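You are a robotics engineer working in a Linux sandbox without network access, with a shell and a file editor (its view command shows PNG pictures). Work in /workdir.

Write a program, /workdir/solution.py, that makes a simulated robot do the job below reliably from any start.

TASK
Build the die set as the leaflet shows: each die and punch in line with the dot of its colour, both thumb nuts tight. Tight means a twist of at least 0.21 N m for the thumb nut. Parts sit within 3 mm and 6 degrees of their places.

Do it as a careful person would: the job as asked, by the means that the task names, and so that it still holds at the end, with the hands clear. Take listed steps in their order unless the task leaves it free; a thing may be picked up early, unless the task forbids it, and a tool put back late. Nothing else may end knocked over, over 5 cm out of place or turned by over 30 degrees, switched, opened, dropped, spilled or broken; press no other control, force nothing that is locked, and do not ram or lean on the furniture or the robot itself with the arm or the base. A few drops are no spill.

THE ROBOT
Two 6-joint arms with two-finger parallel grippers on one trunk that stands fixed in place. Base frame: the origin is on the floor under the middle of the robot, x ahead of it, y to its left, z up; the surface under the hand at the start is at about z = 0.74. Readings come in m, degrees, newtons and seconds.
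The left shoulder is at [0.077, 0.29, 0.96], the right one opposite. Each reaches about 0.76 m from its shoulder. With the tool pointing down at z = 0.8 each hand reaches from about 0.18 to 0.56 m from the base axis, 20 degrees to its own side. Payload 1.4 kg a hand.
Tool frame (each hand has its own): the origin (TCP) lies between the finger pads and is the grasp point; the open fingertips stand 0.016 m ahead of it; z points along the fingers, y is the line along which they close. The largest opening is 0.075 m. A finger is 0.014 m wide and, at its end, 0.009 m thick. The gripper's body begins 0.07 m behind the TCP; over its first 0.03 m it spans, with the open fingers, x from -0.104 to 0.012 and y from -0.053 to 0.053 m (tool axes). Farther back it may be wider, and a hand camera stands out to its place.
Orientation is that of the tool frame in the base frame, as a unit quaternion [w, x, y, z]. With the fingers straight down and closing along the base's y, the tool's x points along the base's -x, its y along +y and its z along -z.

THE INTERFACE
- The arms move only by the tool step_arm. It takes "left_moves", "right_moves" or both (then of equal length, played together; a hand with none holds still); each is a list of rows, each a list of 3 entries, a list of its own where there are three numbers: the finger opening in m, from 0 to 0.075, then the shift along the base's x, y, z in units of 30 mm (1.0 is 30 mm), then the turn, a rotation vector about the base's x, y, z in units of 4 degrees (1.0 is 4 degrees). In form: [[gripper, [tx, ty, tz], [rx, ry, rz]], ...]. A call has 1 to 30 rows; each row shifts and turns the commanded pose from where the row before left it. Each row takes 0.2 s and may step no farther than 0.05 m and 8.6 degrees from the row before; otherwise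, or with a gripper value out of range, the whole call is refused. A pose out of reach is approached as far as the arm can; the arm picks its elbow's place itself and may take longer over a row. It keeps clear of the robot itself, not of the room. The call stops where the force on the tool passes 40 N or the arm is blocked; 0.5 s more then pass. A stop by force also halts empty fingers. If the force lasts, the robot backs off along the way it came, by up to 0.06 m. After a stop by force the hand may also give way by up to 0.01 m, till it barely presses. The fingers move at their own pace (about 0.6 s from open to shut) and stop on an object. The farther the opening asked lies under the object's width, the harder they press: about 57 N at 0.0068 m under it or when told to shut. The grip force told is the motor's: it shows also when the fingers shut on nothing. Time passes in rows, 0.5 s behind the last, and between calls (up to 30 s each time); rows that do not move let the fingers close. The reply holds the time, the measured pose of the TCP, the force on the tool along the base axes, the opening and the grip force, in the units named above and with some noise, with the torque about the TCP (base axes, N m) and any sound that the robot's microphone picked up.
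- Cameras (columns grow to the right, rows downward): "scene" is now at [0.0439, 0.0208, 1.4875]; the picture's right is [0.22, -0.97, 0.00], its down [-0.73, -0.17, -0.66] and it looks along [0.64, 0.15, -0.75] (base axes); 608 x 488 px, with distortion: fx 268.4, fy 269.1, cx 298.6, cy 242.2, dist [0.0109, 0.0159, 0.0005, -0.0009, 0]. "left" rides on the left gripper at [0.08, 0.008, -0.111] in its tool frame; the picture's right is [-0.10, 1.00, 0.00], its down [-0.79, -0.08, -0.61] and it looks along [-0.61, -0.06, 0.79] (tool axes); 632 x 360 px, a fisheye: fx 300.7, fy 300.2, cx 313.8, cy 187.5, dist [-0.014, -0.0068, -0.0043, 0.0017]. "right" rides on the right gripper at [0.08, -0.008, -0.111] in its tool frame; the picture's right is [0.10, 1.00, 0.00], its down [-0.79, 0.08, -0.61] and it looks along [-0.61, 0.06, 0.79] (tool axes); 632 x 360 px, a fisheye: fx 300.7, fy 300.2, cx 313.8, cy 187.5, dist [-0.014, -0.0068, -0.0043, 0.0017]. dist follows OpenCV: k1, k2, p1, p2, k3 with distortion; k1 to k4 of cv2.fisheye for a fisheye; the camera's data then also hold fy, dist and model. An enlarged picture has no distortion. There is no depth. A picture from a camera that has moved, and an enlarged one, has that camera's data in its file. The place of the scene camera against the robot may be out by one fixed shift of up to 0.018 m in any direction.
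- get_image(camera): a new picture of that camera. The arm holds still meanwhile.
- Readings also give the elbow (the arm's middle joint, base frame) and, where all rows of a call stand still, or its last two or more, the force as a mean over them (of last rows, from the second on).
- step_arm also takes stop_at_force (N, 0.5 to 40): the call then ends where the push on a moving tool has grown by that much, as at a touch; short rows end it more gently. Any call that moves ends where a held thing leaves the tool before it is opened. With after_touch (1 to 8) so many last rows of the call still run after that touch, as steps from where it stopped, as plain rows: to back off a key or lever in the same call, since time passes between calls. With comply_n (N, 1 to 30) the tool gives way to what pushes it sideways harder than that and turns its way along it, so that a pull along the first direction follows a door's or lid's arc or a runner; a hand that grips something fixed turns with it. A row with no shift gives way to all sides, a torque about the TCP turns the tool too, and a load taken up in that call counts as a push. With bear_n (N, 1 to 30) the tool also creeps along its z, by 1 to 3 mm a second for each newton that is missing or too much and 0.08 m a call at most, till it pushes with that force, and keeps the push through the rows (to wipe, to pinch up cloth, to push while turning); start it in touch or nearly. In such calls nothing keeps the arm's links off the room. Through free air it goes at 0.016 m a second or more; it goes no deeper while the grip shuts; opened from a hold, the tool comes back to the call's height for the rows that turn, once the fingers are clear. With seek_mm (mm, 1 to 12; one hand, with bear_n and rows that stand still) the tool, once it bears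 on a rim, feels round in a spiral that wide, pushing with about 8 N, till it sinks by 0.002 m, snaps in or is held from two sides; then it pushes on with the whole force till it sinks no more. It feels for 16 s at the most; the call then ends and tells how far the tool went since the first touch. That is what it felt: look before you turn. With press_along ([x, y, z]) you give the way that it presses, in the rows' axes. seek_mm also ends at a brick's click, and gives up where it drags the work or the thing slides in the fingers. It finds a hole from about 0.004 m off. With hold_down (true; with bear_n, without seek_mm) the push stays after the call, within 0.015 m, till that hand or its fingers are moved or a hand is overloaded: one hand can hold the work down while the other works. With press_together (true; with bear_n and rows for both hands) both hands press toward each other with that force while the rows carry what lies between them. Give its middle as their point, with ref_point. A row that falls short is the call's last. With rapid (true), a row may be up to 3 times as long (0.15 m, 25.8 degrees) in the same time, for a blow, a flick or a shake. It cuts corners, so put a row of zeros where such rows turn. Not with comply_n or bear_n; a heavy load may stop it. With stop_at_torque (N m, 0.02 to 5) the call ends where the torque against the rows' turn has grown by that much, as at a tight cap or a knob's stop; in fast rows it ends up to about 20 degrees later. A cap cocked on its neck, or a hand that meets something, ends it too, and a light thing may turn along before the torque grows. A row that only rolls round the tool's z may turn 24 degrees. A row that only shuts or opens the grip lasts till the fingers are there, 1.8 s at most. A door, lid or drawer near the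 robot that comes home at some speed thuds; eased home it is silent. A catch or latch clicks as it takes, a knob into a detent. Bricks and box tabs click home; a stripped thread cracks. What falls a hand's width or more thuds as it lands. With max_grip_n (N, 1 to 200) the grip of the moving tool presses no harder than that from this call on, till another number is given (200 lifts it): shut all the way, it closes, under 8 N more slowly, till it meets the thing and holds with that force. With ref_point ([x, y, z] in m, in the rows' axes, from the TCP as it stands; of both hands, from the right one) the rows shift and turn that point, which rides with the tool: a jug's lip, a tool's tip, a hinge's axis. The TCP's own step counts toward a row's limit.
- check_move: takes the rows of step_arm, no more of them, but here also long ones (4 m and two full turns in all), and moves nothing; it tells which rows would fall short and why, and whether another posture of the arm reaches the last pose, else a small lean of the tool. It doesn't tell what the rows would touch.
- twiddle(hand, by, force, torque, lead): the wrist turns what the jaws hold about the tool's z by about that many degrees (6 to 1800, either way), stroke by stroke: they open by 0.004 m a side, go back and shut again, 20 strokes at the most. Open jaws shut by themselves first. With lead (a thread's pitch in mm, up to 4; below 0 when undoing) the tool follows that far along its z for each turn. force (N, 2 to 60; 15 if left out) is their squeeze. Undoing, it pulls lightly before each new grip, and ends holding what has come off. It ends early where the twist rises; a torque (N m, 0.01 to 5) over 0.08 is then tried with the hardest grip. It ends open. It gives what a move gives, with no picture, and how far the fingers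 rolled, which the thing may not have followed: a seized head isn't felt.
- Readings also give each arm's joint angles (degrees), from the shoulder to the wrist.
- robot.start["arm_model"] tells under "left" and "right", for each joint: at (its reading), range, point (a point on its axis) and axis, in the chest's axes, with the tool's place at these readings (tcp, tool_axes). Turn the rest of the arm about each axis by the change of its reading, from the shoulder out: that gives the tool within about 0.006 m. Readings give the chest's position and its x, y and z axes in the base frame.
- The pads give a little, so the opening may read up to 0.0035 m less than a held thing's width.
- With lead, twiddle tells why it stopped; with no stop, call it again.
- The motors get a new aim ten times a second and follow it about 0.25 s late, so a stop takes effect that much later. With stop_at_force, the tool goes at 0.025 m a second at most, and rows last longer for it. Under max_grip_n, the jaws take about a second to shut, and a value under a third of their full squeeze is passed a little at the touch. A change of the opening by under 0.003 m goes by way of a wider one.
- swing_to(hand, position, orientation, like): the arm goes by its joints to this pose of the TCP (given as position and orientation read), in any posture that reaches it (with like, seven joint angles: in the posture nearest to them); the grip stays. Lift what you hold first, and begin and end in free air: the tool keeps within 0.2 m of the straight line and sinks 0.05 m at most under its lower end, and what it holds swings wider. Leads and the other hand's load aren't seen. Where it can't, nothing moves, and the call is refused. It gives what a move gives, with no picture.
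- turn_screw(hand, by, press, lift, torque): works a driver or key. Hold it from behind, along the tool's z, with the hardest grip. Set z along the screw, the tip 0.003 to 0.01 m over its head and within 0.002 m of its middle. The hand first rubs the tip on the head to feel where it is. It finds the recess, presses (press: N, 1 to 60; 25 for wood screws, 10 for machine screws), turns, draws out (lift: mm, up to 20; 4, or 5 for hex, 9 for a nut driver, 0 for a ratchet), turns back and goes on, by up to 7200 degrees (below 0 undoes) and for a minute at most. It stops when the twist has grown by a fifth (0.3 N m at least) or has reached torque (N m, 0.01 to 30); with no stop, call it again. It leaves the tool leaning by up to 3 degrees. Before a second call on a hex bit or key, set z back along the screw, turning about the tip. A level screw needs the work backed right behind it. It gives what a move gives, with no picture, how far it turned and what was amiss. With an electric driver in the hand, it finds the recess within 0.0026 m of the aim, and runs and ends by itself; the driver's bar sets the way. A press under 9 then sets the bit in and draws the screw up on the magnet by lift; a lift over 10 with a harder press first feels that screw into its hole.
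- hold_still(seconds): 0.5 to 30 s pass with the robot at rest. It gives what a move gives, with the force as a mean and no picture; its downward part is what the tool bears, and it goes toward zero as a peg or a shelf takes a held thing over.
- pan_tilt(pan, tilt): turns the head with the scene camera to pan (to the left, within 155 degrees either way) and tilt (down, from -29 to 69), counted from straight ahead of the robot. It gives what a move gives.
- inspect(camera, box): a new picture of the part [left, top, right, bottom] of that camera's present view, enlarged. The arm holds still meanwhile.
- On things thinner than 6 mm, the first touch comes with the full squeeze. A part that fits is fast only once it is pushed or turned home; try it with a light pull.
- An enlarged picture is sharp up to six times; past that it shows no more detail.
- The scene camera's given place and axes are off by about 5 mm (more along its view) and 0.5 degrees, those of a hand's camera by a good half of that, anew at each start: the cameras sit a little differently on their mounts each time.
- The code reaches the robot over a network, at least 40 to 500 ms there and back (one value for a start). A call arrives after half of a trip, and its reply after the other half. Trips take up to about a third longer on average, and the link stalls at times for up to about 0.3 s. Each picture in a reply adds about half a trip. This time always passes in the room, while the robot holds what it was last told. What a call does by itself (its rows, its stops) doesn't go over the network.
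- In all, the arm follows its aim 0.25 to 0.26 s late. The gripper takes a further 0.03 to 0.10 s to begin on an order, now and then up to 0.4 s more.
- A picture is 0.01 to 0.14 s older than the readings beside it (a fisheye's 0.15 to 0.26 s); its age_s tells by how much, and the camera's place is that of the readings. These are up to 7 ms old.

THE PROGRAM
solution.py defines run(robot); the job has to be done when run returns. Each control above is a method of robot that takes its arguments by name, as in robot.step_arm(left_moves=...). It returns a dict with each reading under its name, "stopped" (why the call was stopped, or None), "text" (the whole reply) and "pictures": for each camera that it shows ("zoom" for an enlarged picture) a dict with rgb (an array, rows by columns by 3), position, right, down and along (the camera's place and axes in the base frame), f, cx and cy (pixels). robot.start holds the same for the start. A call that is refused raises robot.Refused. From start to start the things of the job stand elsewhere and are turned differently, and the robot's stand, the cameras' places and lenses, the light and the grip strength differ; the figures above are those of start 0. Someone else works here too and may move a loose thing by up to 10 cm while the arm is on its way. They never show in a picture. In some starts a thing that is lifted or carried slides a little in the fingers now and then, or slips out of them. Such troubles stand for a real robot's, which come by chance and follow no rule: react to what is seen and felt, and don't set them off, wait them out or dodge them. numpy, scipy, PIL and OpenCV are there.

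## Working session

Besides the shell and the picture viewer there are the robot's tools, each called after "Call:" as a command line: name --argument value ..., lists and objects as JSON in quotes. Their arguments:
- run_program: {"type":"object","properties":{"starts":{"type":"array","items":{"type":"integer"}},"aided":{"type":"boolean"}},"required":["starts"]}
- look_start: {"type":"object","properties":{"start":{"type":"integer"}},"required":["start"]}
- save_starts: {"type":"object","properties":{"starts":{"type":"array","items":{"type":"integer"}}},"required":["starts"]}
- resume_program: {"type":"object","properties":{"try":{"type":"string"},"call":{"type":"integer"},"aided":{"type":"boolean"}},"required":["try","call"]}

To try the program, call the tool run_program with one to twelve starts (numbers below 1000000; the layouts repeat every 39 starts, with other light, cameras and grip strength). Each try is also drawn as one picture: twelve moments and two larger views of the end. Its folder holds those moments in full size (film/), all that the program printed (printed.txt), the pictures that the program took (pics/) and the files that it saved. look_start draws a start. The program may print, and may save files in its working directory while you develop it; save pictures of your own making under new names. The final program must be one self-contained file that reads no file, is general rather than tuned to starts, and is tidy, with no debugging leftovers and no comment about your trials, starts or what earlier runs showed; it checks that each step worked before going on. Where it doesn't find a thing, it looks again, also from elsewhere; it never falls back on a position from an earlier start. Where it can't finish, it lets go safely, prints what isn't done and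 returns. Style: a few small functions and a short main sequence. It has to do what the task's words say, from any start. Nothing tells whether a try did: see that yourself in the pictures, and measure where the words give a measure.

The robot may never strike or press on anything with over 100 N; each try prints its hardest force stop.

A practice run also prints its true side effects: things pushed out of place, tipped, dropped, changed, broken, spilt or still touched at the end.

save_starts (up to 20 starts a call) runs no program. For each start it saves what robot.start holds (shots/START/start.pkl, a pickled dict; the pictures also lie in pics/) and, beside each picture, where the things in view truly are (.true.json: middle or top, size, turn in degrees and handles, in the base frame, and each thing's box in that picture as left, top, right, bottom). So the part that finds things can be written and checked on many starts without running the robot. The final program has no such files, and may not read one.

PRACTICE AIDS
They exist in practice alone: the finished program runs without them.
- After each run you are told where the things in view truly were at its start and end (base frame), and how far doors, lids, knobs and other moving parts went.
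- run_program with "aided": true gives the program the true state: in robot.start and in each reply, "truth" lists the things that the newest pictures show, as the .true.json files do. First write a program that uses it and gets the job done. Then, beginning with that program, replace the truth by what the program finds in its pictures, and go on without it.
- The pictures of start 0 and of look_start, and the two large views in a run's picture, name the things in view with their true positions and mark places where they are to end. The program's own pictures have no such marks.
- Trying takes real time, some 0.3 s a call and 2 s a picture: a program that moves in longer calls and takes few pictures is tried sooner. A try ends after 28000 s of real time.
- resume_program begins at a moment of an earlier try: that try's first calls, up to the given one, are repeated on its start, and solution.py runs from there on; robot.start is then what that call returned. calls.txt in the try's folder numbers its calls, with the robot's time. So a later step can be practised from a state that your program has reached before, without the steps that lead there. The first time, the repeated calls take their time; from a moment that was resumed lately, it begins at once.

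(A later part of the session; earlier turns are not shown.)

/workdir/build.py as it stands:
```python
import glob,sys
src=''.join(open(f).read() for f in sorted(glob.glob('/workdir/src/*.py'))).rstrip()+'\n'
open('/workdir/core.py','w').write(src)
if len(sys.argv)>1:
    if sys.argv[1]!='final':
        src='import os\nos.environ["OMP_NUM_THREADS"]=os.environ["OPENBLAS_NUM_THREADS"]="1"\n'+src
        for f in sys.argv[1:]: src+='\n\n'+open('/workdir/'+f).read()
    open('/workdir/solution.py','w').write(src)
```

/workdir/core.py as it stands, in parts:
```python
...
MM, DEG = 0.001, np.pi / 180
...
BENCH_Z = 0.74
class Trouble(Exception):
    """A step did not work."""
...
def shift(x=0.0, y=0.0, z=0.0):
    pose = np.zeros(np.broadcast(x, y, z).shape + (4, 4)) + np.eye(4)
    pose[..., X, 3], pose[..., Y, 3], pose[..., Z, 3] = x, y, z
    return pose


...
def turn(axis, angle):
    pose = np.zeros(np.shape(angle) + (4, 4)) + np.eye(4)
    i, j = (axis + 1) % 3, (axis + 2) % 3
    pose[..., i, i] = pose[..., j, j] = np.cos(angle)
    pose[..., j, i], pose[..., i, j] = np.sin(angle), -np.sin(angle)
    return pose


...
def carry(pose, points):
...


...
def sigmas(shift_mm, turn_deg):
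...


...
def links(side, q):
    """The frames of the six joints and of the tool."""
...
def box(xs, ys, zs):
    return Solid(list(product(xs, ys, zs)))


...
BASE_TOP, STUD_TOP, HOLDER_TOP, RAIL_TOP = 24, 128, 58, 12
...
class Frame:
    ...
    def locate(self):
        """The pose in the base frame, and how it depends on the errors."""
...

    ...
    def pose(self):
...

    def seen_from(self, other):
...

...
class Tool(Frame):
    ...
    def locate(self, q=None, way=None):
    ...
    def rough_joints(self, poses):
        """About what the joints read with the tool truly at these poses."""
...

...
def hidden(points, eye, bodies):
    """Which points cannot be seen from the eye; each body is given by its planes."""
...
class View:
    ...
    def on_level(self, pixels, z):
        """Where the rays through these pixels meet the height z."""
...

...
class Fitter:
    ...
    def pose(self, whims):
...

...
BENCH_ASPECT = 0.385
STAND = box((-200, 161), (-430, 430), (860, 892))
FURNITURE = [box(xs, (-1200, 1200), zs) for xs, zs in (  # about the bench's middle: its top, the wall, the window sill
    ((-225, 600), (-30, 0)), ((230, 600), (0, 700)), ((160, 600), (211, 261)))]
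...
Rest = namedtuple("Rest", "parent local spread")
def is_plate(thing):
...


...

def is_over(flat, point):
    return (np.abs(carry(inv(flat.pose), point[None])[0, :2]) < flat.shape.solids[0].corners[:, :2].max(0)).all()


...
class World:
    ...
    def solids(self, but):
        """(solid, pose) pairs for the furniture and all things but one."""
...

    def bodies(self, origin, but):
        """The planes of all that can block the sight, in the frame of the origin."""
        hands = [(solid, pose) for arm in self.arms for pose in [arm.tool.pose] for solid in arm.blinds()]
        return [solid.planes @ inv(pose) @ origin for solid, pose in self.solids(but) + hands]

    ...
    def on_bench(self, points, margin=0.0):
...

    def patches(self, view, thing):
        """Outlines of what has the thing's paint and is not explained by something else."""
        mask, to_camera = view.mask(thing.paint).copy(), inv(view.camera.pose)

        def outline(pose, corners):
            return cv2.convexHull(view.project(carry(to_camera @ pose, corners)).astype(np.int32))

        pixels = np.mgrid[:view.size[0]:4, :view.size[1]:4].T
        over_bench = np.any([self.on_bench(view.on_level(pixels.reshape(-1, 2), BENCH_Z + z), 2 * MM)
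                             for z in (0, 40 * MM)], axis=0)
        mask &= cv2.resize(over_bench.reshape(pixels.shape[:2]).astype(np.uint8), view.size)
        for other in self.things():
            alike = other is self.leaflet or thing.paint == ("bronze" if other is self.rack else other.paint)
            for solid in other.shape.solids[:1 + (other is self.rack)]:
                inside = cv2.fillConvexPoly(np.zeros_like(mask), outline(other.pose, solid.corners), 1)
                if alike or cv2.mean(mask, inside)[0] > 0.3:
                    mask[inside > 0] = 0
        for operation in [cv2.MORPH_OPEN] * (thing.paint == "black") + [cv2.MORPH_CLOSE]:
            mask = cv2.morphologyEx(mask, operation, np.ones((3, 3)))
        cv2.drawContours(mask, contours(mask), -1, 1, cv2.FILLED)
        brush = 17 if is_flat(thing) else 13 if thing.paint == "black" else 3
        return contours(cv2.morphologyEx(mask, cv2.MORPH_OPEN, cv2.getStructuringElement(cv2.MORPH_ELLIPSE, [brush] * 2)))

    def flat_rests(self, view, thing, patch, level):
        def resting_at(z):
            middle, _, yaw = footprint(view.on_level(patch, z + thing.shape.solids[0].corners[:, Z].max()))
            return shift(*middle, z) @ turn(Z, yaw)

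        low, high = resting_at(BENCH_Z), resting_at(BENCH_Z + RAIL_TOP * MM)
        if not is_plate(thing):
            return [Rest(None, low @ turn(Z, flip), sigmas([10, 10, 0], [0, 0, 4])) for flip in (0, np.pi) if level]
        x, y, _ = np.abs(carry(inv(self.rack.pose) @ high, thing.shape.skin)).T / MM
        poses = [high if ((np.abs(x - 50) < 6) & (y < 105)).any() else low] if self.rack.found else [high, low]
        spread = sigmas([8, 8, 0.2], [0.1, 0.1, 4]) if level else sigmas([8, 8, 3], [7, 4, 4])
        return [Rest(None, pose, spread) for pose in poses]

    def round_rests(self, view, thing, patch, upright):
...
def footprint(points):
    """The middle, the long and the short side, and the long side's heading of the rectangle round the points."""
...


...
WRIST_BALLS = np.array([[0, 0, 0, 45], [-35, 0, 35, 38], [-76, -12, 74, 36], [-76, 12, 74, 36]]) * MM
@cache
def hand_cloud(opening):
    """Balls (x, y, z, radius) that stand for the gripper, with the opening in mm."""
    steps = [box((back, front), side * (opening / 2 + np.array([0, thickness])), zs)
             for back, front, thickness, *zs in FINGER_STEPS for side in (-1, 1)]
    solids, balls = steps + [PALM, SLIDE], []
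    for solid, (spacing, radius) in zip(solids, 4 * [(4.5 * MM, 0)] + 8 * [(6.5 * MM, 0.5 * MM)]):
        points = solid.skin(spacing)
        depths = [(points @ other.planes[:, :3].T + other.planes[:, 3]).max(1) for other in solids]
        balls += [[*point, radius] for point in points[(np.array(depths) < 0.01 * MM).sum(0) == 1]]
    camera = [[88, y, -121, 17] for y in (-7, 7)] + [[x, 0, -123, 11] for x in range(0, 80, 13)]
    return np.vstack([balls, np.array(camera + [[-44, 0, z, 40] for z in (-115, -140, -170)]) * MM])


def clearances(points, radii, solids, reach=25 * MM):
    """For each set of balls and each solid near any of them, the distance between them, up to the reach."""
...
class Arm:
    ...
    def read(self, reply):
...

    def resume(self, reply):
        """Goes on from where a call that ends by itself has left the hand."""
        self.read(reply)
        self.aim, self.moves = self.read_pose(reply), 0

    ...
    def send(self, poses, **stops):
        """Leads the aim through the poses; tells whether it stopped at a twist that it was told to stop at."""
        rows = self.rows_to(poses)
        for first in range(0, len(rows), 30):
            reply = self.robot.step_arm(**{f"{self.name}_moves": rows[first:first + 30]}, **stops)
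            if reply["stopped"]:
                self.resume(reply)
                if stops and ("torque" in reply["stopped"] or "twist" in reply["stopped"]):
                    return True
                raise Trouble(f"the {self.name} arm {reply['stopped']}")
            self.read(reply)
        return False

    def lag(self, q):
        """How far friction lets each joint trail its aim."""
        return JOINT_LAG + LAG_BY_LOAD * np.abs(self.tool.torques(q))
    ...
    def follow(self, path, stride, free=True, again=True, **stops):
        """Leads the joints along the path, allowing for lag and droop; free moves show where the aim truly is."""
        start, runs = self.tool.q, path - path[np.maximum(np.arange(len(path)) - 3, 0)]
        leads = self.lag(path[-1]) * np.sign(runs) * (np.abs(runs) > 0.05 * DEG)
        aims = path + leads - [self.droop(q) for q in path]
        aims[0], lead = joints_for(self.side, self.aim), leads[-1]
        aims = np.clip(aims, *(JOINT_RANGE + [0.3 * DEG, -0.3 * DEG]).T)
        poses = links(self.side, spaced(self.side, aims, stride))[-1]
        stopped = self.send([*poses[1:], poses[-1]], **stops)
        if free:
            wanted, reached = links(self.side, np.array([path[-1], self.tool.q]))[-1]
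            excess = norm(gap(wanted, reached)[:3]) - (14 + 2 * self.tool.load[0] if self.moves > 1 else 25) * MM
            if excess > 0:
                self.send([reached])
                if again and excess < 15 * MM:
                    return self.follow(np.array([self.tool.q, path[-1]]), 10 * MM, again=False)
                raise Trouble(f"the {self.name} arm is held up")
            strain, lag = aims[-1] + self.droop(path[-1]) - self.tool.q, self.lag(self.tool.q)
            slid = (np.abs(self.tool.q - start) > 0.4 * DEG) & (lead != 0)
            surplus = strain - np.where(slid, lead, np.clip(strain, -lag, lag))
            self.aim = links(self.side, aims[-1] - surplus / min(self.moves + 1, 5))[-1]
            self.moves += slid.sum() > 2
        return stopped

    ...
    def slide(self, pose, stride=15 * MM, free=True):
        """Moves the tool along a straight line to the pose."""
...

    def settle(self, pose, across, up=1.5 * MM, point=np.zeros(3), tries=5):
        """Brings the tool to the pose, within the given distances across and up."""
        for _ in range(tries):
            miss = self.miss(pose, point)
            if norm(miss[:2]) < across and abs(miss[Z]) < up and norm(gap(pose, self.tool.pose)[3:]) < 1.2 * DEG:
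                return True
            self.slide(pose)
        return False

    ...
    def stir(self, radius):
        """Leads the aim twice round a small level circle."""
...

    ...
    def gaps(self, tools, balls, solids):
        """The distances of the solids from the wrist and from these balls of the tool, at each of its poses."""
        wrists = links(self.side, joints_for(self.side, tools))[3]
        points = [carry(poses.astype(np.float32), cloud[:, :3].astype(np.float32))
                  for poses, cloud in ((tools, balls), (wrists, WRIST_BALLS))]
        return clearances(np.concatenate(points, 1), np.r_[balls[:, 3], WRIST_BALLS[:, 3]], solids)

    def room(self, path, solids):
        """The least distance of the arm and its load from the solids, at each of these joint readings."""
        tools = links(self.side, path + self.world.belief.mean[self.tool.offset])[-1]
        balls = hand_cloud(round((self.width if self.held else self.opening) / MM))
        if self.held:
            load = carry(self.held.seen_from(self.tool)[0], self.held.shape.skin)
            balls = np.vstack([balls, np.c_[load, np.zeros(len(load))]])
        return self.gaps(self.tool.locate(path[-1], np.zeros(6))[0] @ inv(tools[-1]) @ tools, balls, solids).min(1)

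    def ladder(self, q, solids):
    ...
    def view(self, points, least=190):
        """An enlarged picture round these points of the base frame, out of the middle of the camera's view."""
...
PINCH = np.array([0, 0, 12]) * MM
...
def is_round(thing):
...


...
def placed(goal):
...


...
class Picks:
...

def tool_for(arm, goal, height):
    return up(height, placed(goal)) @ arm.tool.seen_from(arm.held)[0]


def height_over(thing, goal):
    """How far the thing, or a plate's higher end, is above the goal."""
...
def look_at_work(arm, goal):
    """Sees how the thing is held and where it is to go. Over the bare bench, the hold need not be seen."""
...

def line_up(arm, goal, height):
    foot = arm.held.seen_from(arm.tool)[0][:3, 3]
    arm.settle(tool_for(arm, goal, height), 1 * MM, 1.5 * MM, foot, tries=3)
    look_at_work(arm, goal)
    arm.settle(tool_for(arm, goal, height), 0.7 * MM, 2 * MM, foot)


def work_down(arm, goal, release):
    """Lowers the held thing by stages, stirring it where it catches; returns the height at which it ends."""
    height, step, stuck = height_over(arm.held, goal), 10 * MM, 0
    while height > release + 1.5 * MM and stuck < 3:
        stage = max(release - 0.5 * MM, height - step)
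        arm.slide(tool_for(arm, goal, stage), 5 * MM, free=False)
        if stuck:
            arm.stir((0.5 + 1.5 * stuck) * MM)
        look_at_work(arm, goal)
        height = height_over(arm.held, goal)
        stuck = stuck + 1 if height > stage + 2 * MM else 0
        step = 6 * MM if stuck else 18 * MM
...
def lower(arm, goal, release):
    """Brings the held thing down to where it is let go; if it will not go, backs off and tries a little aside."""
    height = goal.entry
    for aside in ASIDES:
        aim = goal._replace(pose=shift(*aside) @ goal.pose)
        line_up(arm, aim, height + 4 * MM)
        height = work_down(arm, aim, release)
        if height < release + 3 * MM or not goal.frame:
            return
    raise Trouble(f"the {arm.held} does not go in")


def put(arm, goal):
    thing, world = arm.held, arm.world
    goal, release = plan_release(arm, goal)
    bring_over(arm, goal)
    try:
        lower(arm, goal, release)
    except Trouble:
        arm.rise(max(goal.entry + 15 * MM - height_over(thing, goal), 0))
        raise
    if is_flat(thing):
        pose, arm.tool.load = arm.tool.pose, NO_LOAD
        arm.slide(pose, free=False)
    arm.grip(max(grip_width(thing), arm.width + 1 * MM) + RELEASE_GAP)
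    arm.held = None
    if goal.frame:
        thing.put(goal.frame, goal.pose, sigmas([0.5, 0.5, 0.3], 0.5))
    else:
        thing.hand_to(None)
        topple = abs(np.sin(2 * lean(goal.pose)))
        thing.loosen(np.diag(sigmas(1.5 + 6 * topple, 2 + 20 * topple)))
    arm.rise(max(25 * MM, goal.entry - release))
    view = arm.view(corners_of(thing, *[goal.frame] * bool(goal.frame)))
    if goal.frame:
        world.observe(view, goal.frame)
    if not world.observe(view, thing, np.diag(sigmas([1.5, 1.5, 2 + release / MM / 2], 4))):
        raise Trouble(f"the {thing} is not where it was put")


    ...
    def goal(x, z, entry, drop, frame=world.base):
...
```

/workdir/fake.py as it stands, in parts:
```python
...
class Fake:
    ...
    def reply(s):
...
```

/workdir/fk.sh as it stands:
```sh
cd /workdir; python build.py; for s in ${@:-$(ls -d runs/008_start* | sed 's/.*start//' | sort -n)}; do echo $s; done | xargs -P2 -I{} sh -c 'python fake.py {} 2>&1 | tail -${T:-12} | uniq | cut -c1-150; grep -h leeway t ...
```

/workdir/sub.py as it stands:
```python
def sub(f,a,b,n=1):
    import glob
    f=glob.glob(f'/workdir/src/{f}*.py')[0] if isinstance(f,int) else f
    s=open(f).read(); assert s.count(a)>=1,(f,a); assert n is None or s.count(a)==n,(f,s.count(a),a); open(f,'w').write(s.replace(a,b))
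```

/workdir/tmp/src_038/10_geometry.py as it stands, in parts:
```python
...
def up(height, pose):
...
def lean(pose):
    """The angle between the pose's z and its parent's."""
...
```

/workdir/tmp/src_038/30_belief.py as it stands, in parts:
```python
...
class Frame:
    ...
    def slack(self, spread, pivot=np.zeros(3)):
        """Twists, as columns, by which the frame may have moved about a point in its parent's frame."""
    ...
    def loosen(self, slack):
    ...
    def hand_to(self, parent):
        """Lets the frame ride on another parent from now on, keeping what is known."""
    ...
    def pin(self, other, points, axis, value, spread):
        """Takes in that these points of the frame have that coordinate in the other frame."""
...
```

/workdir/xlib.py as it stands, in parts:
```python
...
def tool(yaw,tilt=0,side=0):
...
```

```bash
cd /workdir && cat > p20.py <<'E'
from sub import sub
sub(50,'''STAND = box((-200, 161), (-430, 430), (860, 892))
''','''STAND = box((-200, 160), (-430, 430), (780, 892))
''')
sub(50,'''        over_bench = np.any([self.on_bench(view.on_level(pixels.reshape(-1, 2), BENCH_Z + z), 2 * MM)
                             for z in (0, 40 * MM)], axis=0)
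''','''        front, side, top = STAND.corners.max(0) + [15 * MM, 15 * MM, 0]
        low, high, level = (view.on_level(pixels.reshape(-1, 2), z) for z in (BENCH_Z, BENCH_Z + 40 * MM, top))
        on_stand = (level[:, X] < front) & (np.abs(level[:, Y]) < side) & (view.camera.pose[Z, 3] > top)
        over_bench = (self.on_bench(low, 2 * MM) | self.on_bench(high, 2 * MM)) & ~(on_stand & is_grey(thing))
''')
sub(50,'''def is_over(flat, point):''','''def is_grey(thing):
    return thing.paint in ("silver", "black")


def is_over(flat, point):''')
sub(50,'''        def resting_at(z):
            middle, _, yaw = footprint(view.on_level(patch, z + thing.shape.solids[0].corners[:, Z].max()))
            return shift(*middle, z) @ turn(Z, yaw)

        low, high = resting_at(BENCH_Z), resting_at(BENCH_Z + RAIL_TOP * MM)
        if not is_plate(thing):
            return [Rest(None, low @ turn(Z, flip), sigmas([10, 10, 0], [0, 0, 4])) for flip in (0, np.pi) if level]
        x, y, _ = np.abs(carry(inv(self.rack.pose) @ high, thing.shape.skin)).T / MM
        poses = [high if ((np.abs(x - 50) < 6) & (y < 105)).any() else low] if self.rack.found else [high, low]
        spread = sigmas([8, 8, 0.2], [0.1, 0.1, 4]) if level else sigmas([8, 8, 3], [7, 4, 4])
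        return [Rest(None, pose, spread) for pose in poses]
''','''        """Where a plate or block may lie to give that patch; if the patch is too short, one end of it is hidden."""
        def resting_at(z):
            end, _, top = thing.shape.solids[0].corners.max(0)
            middle, (length, _), yaw = footprint(view.on_level(patch, z + top))
            unseen = end - length / 2
            return shift(*middle, z) @ turn(Z, yaw) @ shift(unseen * np.array([-1, 1] if unseen > 10 * MM else [0]))

        lows, highs = resting_at(BENCH_Z), resting_at(BENCH_Z + RAIL_TOP * MM)
        if not is_plate(thing):
            return [Rest(None, low @ turn(Z, flip), sigmas([10, 10, 0], [0, 0, 4]))
                    for low in lows for flip in (0, np.pi) if level]
        x, y, _ = np.abs(carry(inv(self.rack.pose) @ highs[0], thing.shape.skin)).T / MM
        poses = (highs if ((np.abs(x - 50) < 6) & (y < 105)).any() else lows) if self.rack.found else [*highs, *lows]
        spread = sigmas([8, 8, 0.2], [0.1, 0.1, 4]) if level else sigmas([8, 8, 3], [7, 4, 4])
        return [Rest(None, pose, spread) for pose in poses]
''')
sub(60,'''

@cache
def hand_cloud''','''# The robot itself keeps a hand, where it reads it to be, off its stand and its shoulders.
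KEEP_OFF = [(solid, np.eye(4)) for solid in (box((-200, 164), (-437, 437), (775, 897)),
                                             *(box((0, 122), (y - 55, y + 55), (890, 990)) for y in (-300, 300)))]


@cache
def hand_cloud''')
sub(60,'''        return clearances(np.concatenate(points, 1), np.r_[balls[:, 3], WRIST_BALLS[:, 3]], solids)
''','''        gaps = clearances(np.concatenate(points, 1), np.r_[balls[:, 3], WRIST_BALLS[:, 3]], solids)
        near = tools[:, X, 3] < 0.35
        as_read = links(self.side, self.tool.rough_joints(tools[near]))[-1].astype(np.float32)
        gaps[near, 0] = clearances(carry(as_read, balls[:, :3].astype(np.float32)), balls[:, 3], KEEP_OFF).min(1)
        return gaps
''')
sub(60,'''        balls = hand_cloud(round((self.width if self.held else self.opening) / MM))
        if self.held:
            load = carry(self.held.seen_from(self.tool)[0], self.held.shape.skin)
            balls = np.vstack([balls, np.c_[load, np.zeros(len(load))]])
        return self.gaps(self.tool.locate(path[-1], np.zeros(6))[0] @ inv(tools[-1]) @ tools, balls, solids).min(1)
''','''        tools = self.tool.locate(path[-1], np.zeros(6))[0] @ inv(tools[-1]) @ tools
        gaps = self.gaps(tools, hand_cloud(round((self.width if self.held else self.opening) / MM)), solids)
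        if self.held:
            load = carry(tools @ self.held.seen_from(self.tool)[0], self.held.shape.skin)
            gaps = np.c_[gaps, clearances(load, np.zeros(load.shape[1]), solids)]
        return gaps.min(1)
''')
sub(60,'''                raise Trouble(f"the {self.name} arm {reply['stopped']}")
            self.read(reply)
''','''                raise Trouble(f"the {self.name} arm {reply['stopped']}")
            if "out of reach" in reply["text"]:
                self.resume(reply)
                break
            self.read(reply)
''')
sub(60,'''        """Goes on from where a call that ends by itself has left the hand."""''','''        """Goes on from where a call that did not run its course has left the hand."""''')
sub(60,'''                raise Trouble(f"the {self.name} arm is held up")''','''                self.aim, self.moves = links(self.side, self.tool.q)[-1], 0
                raise Trouble(f"the {self.name} arm is held up")''')
sub(60,'''    def settle(self, pose, across, up=1.5 * MM, point=np.zeros(3), tries=5):''','''    def settle(self, pose, across, up=1.5 * MM, point=np.zeros(3), tries=5, free=True):''')
sub(60,'''                return True
            self.slide(pose)
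''','''                return True
            self.slide(pose, free=free)
''')
E
python p20.py && python build.py && timeout 300 python t_s24.py | head -4 && timeout 600 python t_survey.py $(ls -d runs/036_* runs/038_start[45]* | grep -v 24)
```

```text
0 [0.364 0.146 0.74 ] [0.222 0.577] []
1 [0.364 0.146 0.74 ] [0.222 0.575] []
2 [0.363 0.145 0.74 ] [0.222 0.578] []
3 [0.364 0.146 0.74 ] [0.223 0.576] []
036_start20 True gryb 14.5s 0.95 0
036_start21 True gryb 14.1s 0.98 0
036_start22 True gryb 11.8s 0.88 0
036_start23 True gryb 17.4s 0.95 0
036_start25 True gryb 13.1s 0.95 0 oratop True(9,-2) L26
036_start26 True gryb 14.1s 0.96 0
036_start27 True gryb 13.7s 0.93 0 oratop True(16,-3) L28
038_start41 True gryb 26.0s 0.95 0
038_start45 True gryb 16.0s 0.97 0 bludie False(800,740)
038_start53 True gryb 13.2s 0.95 0
038_start55 True gryb 11.2s 0.95 0
038_start56 True gryb 19.9s 0.96 0
038_start59 True gryb 13.1s 0.97 0
```

```bash
cd /workdir && for r in 036_start25 036_start27; do grep 'search orange' runs/$r/dev.log | head -2; done; grep 'search blue die' runs/038_start45/dev.log | head -3; cat fake.py | head -70
```

```text
  10    9.0 search orange top plate True [378.1 578.8 751.8] L26 None
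  10    9.0 search orange top plate True [378.2 579.1 751.9] L26 None
  10   11.0 search orange top plate True [289.3 564.8 752.3] L28 None
  10   11.0 search orange top plate True [289.8 565.1 752.3] L28 None
  10    9.6 search blue die False [0. 0. 0.] L0 None
 130  266.6 search blue die False [0. 0. 0.] L0 None
 130  266.6 search blue die False [0. 0. 0.] L0 None
"""kinematic stand-in: python fake.py start [upto] ; log in tmp/fake<start>/dev.log"""
import sys,os
os.environ["OMP_NUM_THREADS"]=os.environ["OPENBLAS_NUM_THREADS"]="1"
import dv
s=int(sys.argv[1]);w0=dv.true_world(s);st=dv.start_of(s)
os.makedirs(f'/workdir/tmp/fake{s}',exist_ok=True);os.chdir(f'/workdir/tmp/fake{s}')
import core
G=vars(core);exec(open('/workdir/dev.py').read(),G)
from core import *
class Fake:
    class Refused(Exception): pass
    def __init__(s): s.start=st;s.t=0;s.width={h:.075 for h in SIDES};s.pose={}
    def reply(s):
        r=dict(t=s.t,stopped=None,text='')
        for h,side in SIDES.items():
            q=np.clip(joints_for(side,s.pose[h]),*JOINT_RANGE.T);P=links(side,q)[-1];x,y,z,w=Rotation.from_matrix(P[:3,:3]).as_quat()
            r.update({h+'_position':P[:3,3],h+'_orientation':[w,x,y,z],h+'_joint angles':np.insert(q/DEG,2,0),h+'_width':s.width[h],h+'_force':[0,0,0],h+'_gripper_force':0,h+'_wrist_torque':[0,0,0]})
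        return r
    def step_arm(s,**k):
        for h in SIDES:
            for g,t,r in k.get(h+'_moves',()):
                assert norm(t)*.03<=.05 and norm(r)*4<=8.6 and 0<=g<=.075
                s.pose[h]=nudge(s.pose[h],np.r_[np.array(t)*.03,np.array(r)*4*DEG]);s.t+=.2
                if g<.03 and all(t.fitted for t in w0.kit[2:]): s.width[h]=.0285
                elif g>0: s.width[h]=g
                else:
                    a=[a for a in w0.arms if a.name==h][0];p=a.tool.pose[:3,3]
                    s.width[h]=grip_width(a.held or min(w0.kit[2:],key=lambda t:norm(t.pose[:3,3]+[0,0,t.shape.height]-p)-.06*is_flat(t)*is_over(t,p)))-.001
        s.t+=.8;r=s.reply()
        if 'stop_at_torque' in k:
            a=[a for a in w0.arms if a.name+'_moves' in k][0];t=min(w0.parts('nut'),key=lambda t:norm(t.pose[:3,3]-a.tool.pose[:3,3]));z=max(over_seat(t)-.002,0)
            t.put(w0.base,shift(t.goal.pose[0,3],0,.112+z),sigmas(.3,.3))
            if z==0: r['stopped']='twist'
        return r
F=Fake();rob=D.rob=Rec(F);D.world=w0
for a in w0.arms: a.robot=rob;F.pose[a.name]=a.aim.copy()
def view(arm,*a,**k): F.t+=.5;D.n+=1
Arm.view=view;World.observe=lambda *a,**k:True;Arm.lag=lambda s,q:np.full(6,1e-9);Arm.droop=lambda s,q:np.zeros(6)
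def bv(robot,world):
    for arm in world.arms: arm.park()
World.find_leaflet=lambda *a:None;World.search=lambda *a:True
G['bench_view']=bv;G['snap']=lambda *a:None
for a in w0.arms: a.park()
if os.environ.get('HOOK'): exec(open('/workdir/'+os.environ['HOOK']).read())
dots=dict(zip(COLOURS,STATIONS));t0=dv.time.time()
try:
    for arm in w0.arms[::-1]: get_bearings(arm)
    for t in w0.kit: t.tight=False
    assemble(rob,w0,dots);stand_clear(w0)
    if 'fake_more' in globals(): fake_more(rob,w0)
except Trouble as e: builtins.print('FAIL',e)
builtins.print(s,f'calls {D.n} sim {F.t:.0f}s cpu {dv.time.time()-t0:.0f}s picks',open('dev.log').read().count('PICK'))
```

```bash
cd /workdir && cat > p21.py <<'E'
from sub import sub
sub(80,'''def tool_for(arm, goal, height):
    return up(height, placed(goal)) @ arm.tool.seen_from(arm.held)[0]
''','''def tool_for(arm, goal, height, aside=(0, 0)):
    return shift(*aside, height) @ placed(goal) @ arm.tool.seen_from(arm.held)[0]
''')
sub(80,'''def line_up(arm, goal, height):
    foot = arm.held.seen_from(arm.tool)[0][:3, 3]
    arm.settle(tool_for(arm, goal, height), 1 * MM, 1.5 * MM, foot, tries=3)
    look_at_work(arm, goal)
    arm.settle(tool_for(arm, goal, height), 0.7 * MM, 2 * MM, foot)


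def work_down(arm, goal, release):
    """Lowers the held thing by stages, stirring it where it catches; returns the height at which it ends."""
    height, step, stuck = height_over(arm.held, goal), 10 * MM, 0
    while height > release + 1.5 * MM and stuck < 3:
        stage = max(release - 0.5 * MM, height - step)
        arm.slide(tool_for(arm, goal, stage), 5 * MM, free=False)
        if stuck:
            arm.stir((0.5 + 1.5 * stuck) * MM)
        look_at_work(arm, goal)
        height = height_over(arm.held, goal)
''','''def line_up(arm, goal, height, aside):
    foot, free = arm.held.seen_from(arm.tool)[0][:3, 3], height > goal.entry
    arm.settle(tool_for(arm, goal, height, aside), 1 * MM, 1.5 * MM, foot, 3 if free else 1, free)
    look_at_work(arm, goal)
    arm.settle(tool_for(arm, goal, height, aside), 0.7 * MM, 2 * MM, foot, 5 if free else 1, free)


def feel_hole(thing, goal):
    """A punch that is in its hole passes through the hole's middle; that tells how it is tilted in the fingers."""
    depth = goal.entry - height_over(thing, goal)
    if thing.kind == "punch" and goal.frame and depth > 6 * MM:
        thing.loosen(thing.slack(sigmas(0, [0.5, 3, 0]), PINCH))
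        for axis in (X, Y):
            thing.pin(goal.frame, [[0, 0, min(depth - 3 * MM, 15 * MM)]], axis, goal.pose[axis, 3], 0.6 * MM)


def work_down(arm, goal, release, aside):
    """Lowers the held thing by stages, stirring it where it catches; returns the height at which it ends."""
    height, step, stuck = height_over(arm.held, goal), 10 * MM, 0
    if arm.room(arm.tool.rough_joints(tool_for(arm, goal, release)[None]), arm.world.walls())[0] < -4 * MM:
        raise Trouble(f"the {arm.held} cannot be put down as it is held")
    while height > release + 1.5 * MM and stuck < 3:
        stage = max(release - 0.5 * MM, height - step)
        arm.slide(tool_for(arm, goal, stage, aside), 5 * MM, free=False)
        if stuck:
            arm.stir((0.5 + 1.5 * stuck) * MM)
        look_at_work(arm, goal)
        feel_hole(arm.held, goal)
        height = height_over(arm.held, goal)
''')
sub(80,'''        aim = goal._replace(pose=shift(*aside) @ goal.pose)
        line_up(arm, aim, height + 4 * MM)
        height = work_down(arm, aim, release)
        if height < release + 3 * MM or not goal.frame:
''','''        line_up(arm, goal, height + 4 * MM, aside)
        height = work_down(arm, goal, release, aside)
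        if height < max(release + 3 * MM, goal.drop * is_round(arm.held)) or not goal.frame:
''')
sub(80,'''        thing.hand_to(None)
        topple = abs(np.sin(2 * lean(goal.pose)))
        thing.loosen(np.diag(sigmas(1.5 + 6 * topple, 2 + 20 * topple)))
''','''        leave_on_bench(thing, goal)
''')
sub(80,'''def put(arm, goal):''','''def leave_on_bench(thing, goal):
    """A thing that is let go aslant topples; a punch comes to lie on its point and on the rim of its head."""
    thing.hand_to(None)
    topple = abs(np.sin(2 * lean(goal.pose)))
    thing.loosen(np.diag(sigmas(1.5 + 6 * topple, 2 + 20 * topple)))
    for drum in thing.shape.drums[:2] if thing.kind == "punch" else ():
        thing.pin(None, [[0, 0, drum.foot * MM]], Z, BENCH_Z + drum.radius * MM, 0.3 * MM)


def put(arm, goal):''')
sub(50,'''    def bodies(self, origin, but):''','''    def walls(self):
        """The same for the leaflet and all that is behind the bench."""
        return [(self.leaflet.shape.solids[0], self.leaflet.pose), *((solid, self.bench.pose) for solid in FURNITURE[1:])]

    def bodies(self, origin, but):''')
E
python p21.py; grep -n 'def up\|def shift' -A8 src/10_geometry.py; sed -n 1,60p src/30_belief.py
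```

```text
40:def shift(x=0.0, y=0.0, z=0.0):
41-    pose = np.zeros(np.broadcast(x, y, z).shape + (4, 4)) + np.eye(4)
42-    pose[..., X, 3], pose[..., Y, 3], pose[..., Z, 3] = x, y, z
43-    return pose
44-
45-
46:def up(height, pose):
47-    return shift(z=height) @ pose
48-
49-
50-def turn(axis, angle):
51-    pose = np.zeros(np.shape(angle) + (4, 4)) + np.eye(4)
52-    i, j = (axis + 1) % 3, (axis + 2) % 3
53-    pose[..., i, i] = pose[..., j, j] = np.cos(angle)
54-    pose[..., j, i], pose[..., i, j] = np.sin(angle), -np.sin(angle)

# ---------------------------------------------------------------- what is believed, and how surely

class Belief:
    """A Kalman filter over the errors of all frames."""
    SIZE = 220

    def __init__(self):
        self.mean, self.cov, self.used = np.zeros(self.SIZE), np.zeros((self.SIZE, self.SIZE)), 0

    def add(self, spread, mean=0.0):
        slot = slice(self.used, self.used + len(spread))
        self.used += len(spread)
        self.mean[slot], self.cov[slot, slot] = mean, np.diag(np.square(spread))
        return slot

    def fade(self, slot, keep, spread):
        """Keeps a share of some errors, and adds new doubt to them."""
        self.mean[slot] *= keep
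        self.cov[slot] *= np.reshape(keep, (-1, 1))
        self.cov[:, slot] *= keep
        self.cov[slot, slot] += np.diag(np.square(spread))

    def learn(self, jacobian, information, pull):
        """Takes in a measurement of jacobian @ error, given in information form."""
        cross = self.cov @ jacobian.T
        gain = cross @ inv(np.eye(len(pull)) + information @ jacobian @ cross)
        self.mean += gain @ pull
        self.cov -= gain @ information @ cross.T
        self.cov = (self.cov + self.cov.T) / 2


class Frame:
    """An uncertain pose that rides on another one, or stands in the robot's base frame."""

    def __init__(self, belief, parent=None, local=np.eye(4), spread=np.zeros(6)):
        self.belief, self.parent, self.local, self.slot = belief, parent, local, belief.add(spread)

    def locate(self):
        """The pose in the base frame, and how it depends on the errors."""
        above, jacobian = self.parent.locate() if self.parent else (np.eye(4), np.zeros((6, Belief.SIZE)))
        pose = above @ nudge(self.local, self.belief.mean[self.slot])
        jacobian = lever(pose[:3, 3] - above[:3, 3]) @ jacobian
        jacobian[:, self.slot] += axes(above)
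        return pose, jacobian

    @property
    def pose(self):
        return self.locate()[0]

    def seen_from(self, other):
        pose, jacobian = self.locate()
        if other is None:
            return pose, jacobian
        origin, drift = other.locate()
        return inv(origin) @ pose, axes(origin).T @ (jacobian - lever(pose[:3, 3] - origin[:3, 3]) @ drift)

    def doubt(self, other):
        """The covariance of the pose as seen from the other frame."""
        jacobian = self.seen_from(other)[1]
```

```bash
cd /workdir && python - <<'E'
from sub import sub
sub(50,'{"punch": [88],','{"punch": [86],')
sub(80,'a punch comes to lie on its point and on the rim of its head','a punch comes to lie on its head and on the end of its shaft')
E
grep -n '\[90\]\|\[78\]' src/70_plan.py; timeout 570 bash fk.sh 24 6
```

```text
215:    upright, lying, overturned = ([78], [90], [102]) if thing.kind == "punch" else ([0], [0, 12, 90], [102])
6 calls 512 sim 780s cpu 124s picks 18

24 calls 662 sim 1025s cpu 389s picks 24
147:-10.2/-2.3 147:-10.0/-3.4 147:-17.1/-5.4 147:-19.0/0.2 147:-8.9/2.3 147:-14.4/-5.0 147:-11.5/-4.6 147:-11.7/-1.2 147:-15.0/-8.0 147:-9.0/2.1 147:-11.5/3.0 147:-10.1/0.4 147:-10.2/3.5 147:-10.0/-2.7 151:-12.9/2.2 160:-13.2/3.7 356:4.7/4.7 
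```

```bash
cd /workdir && cat x7.py && python build.py dev.py x7.py
```

```text
@guarded
def run(robot):
    job(robot)
```

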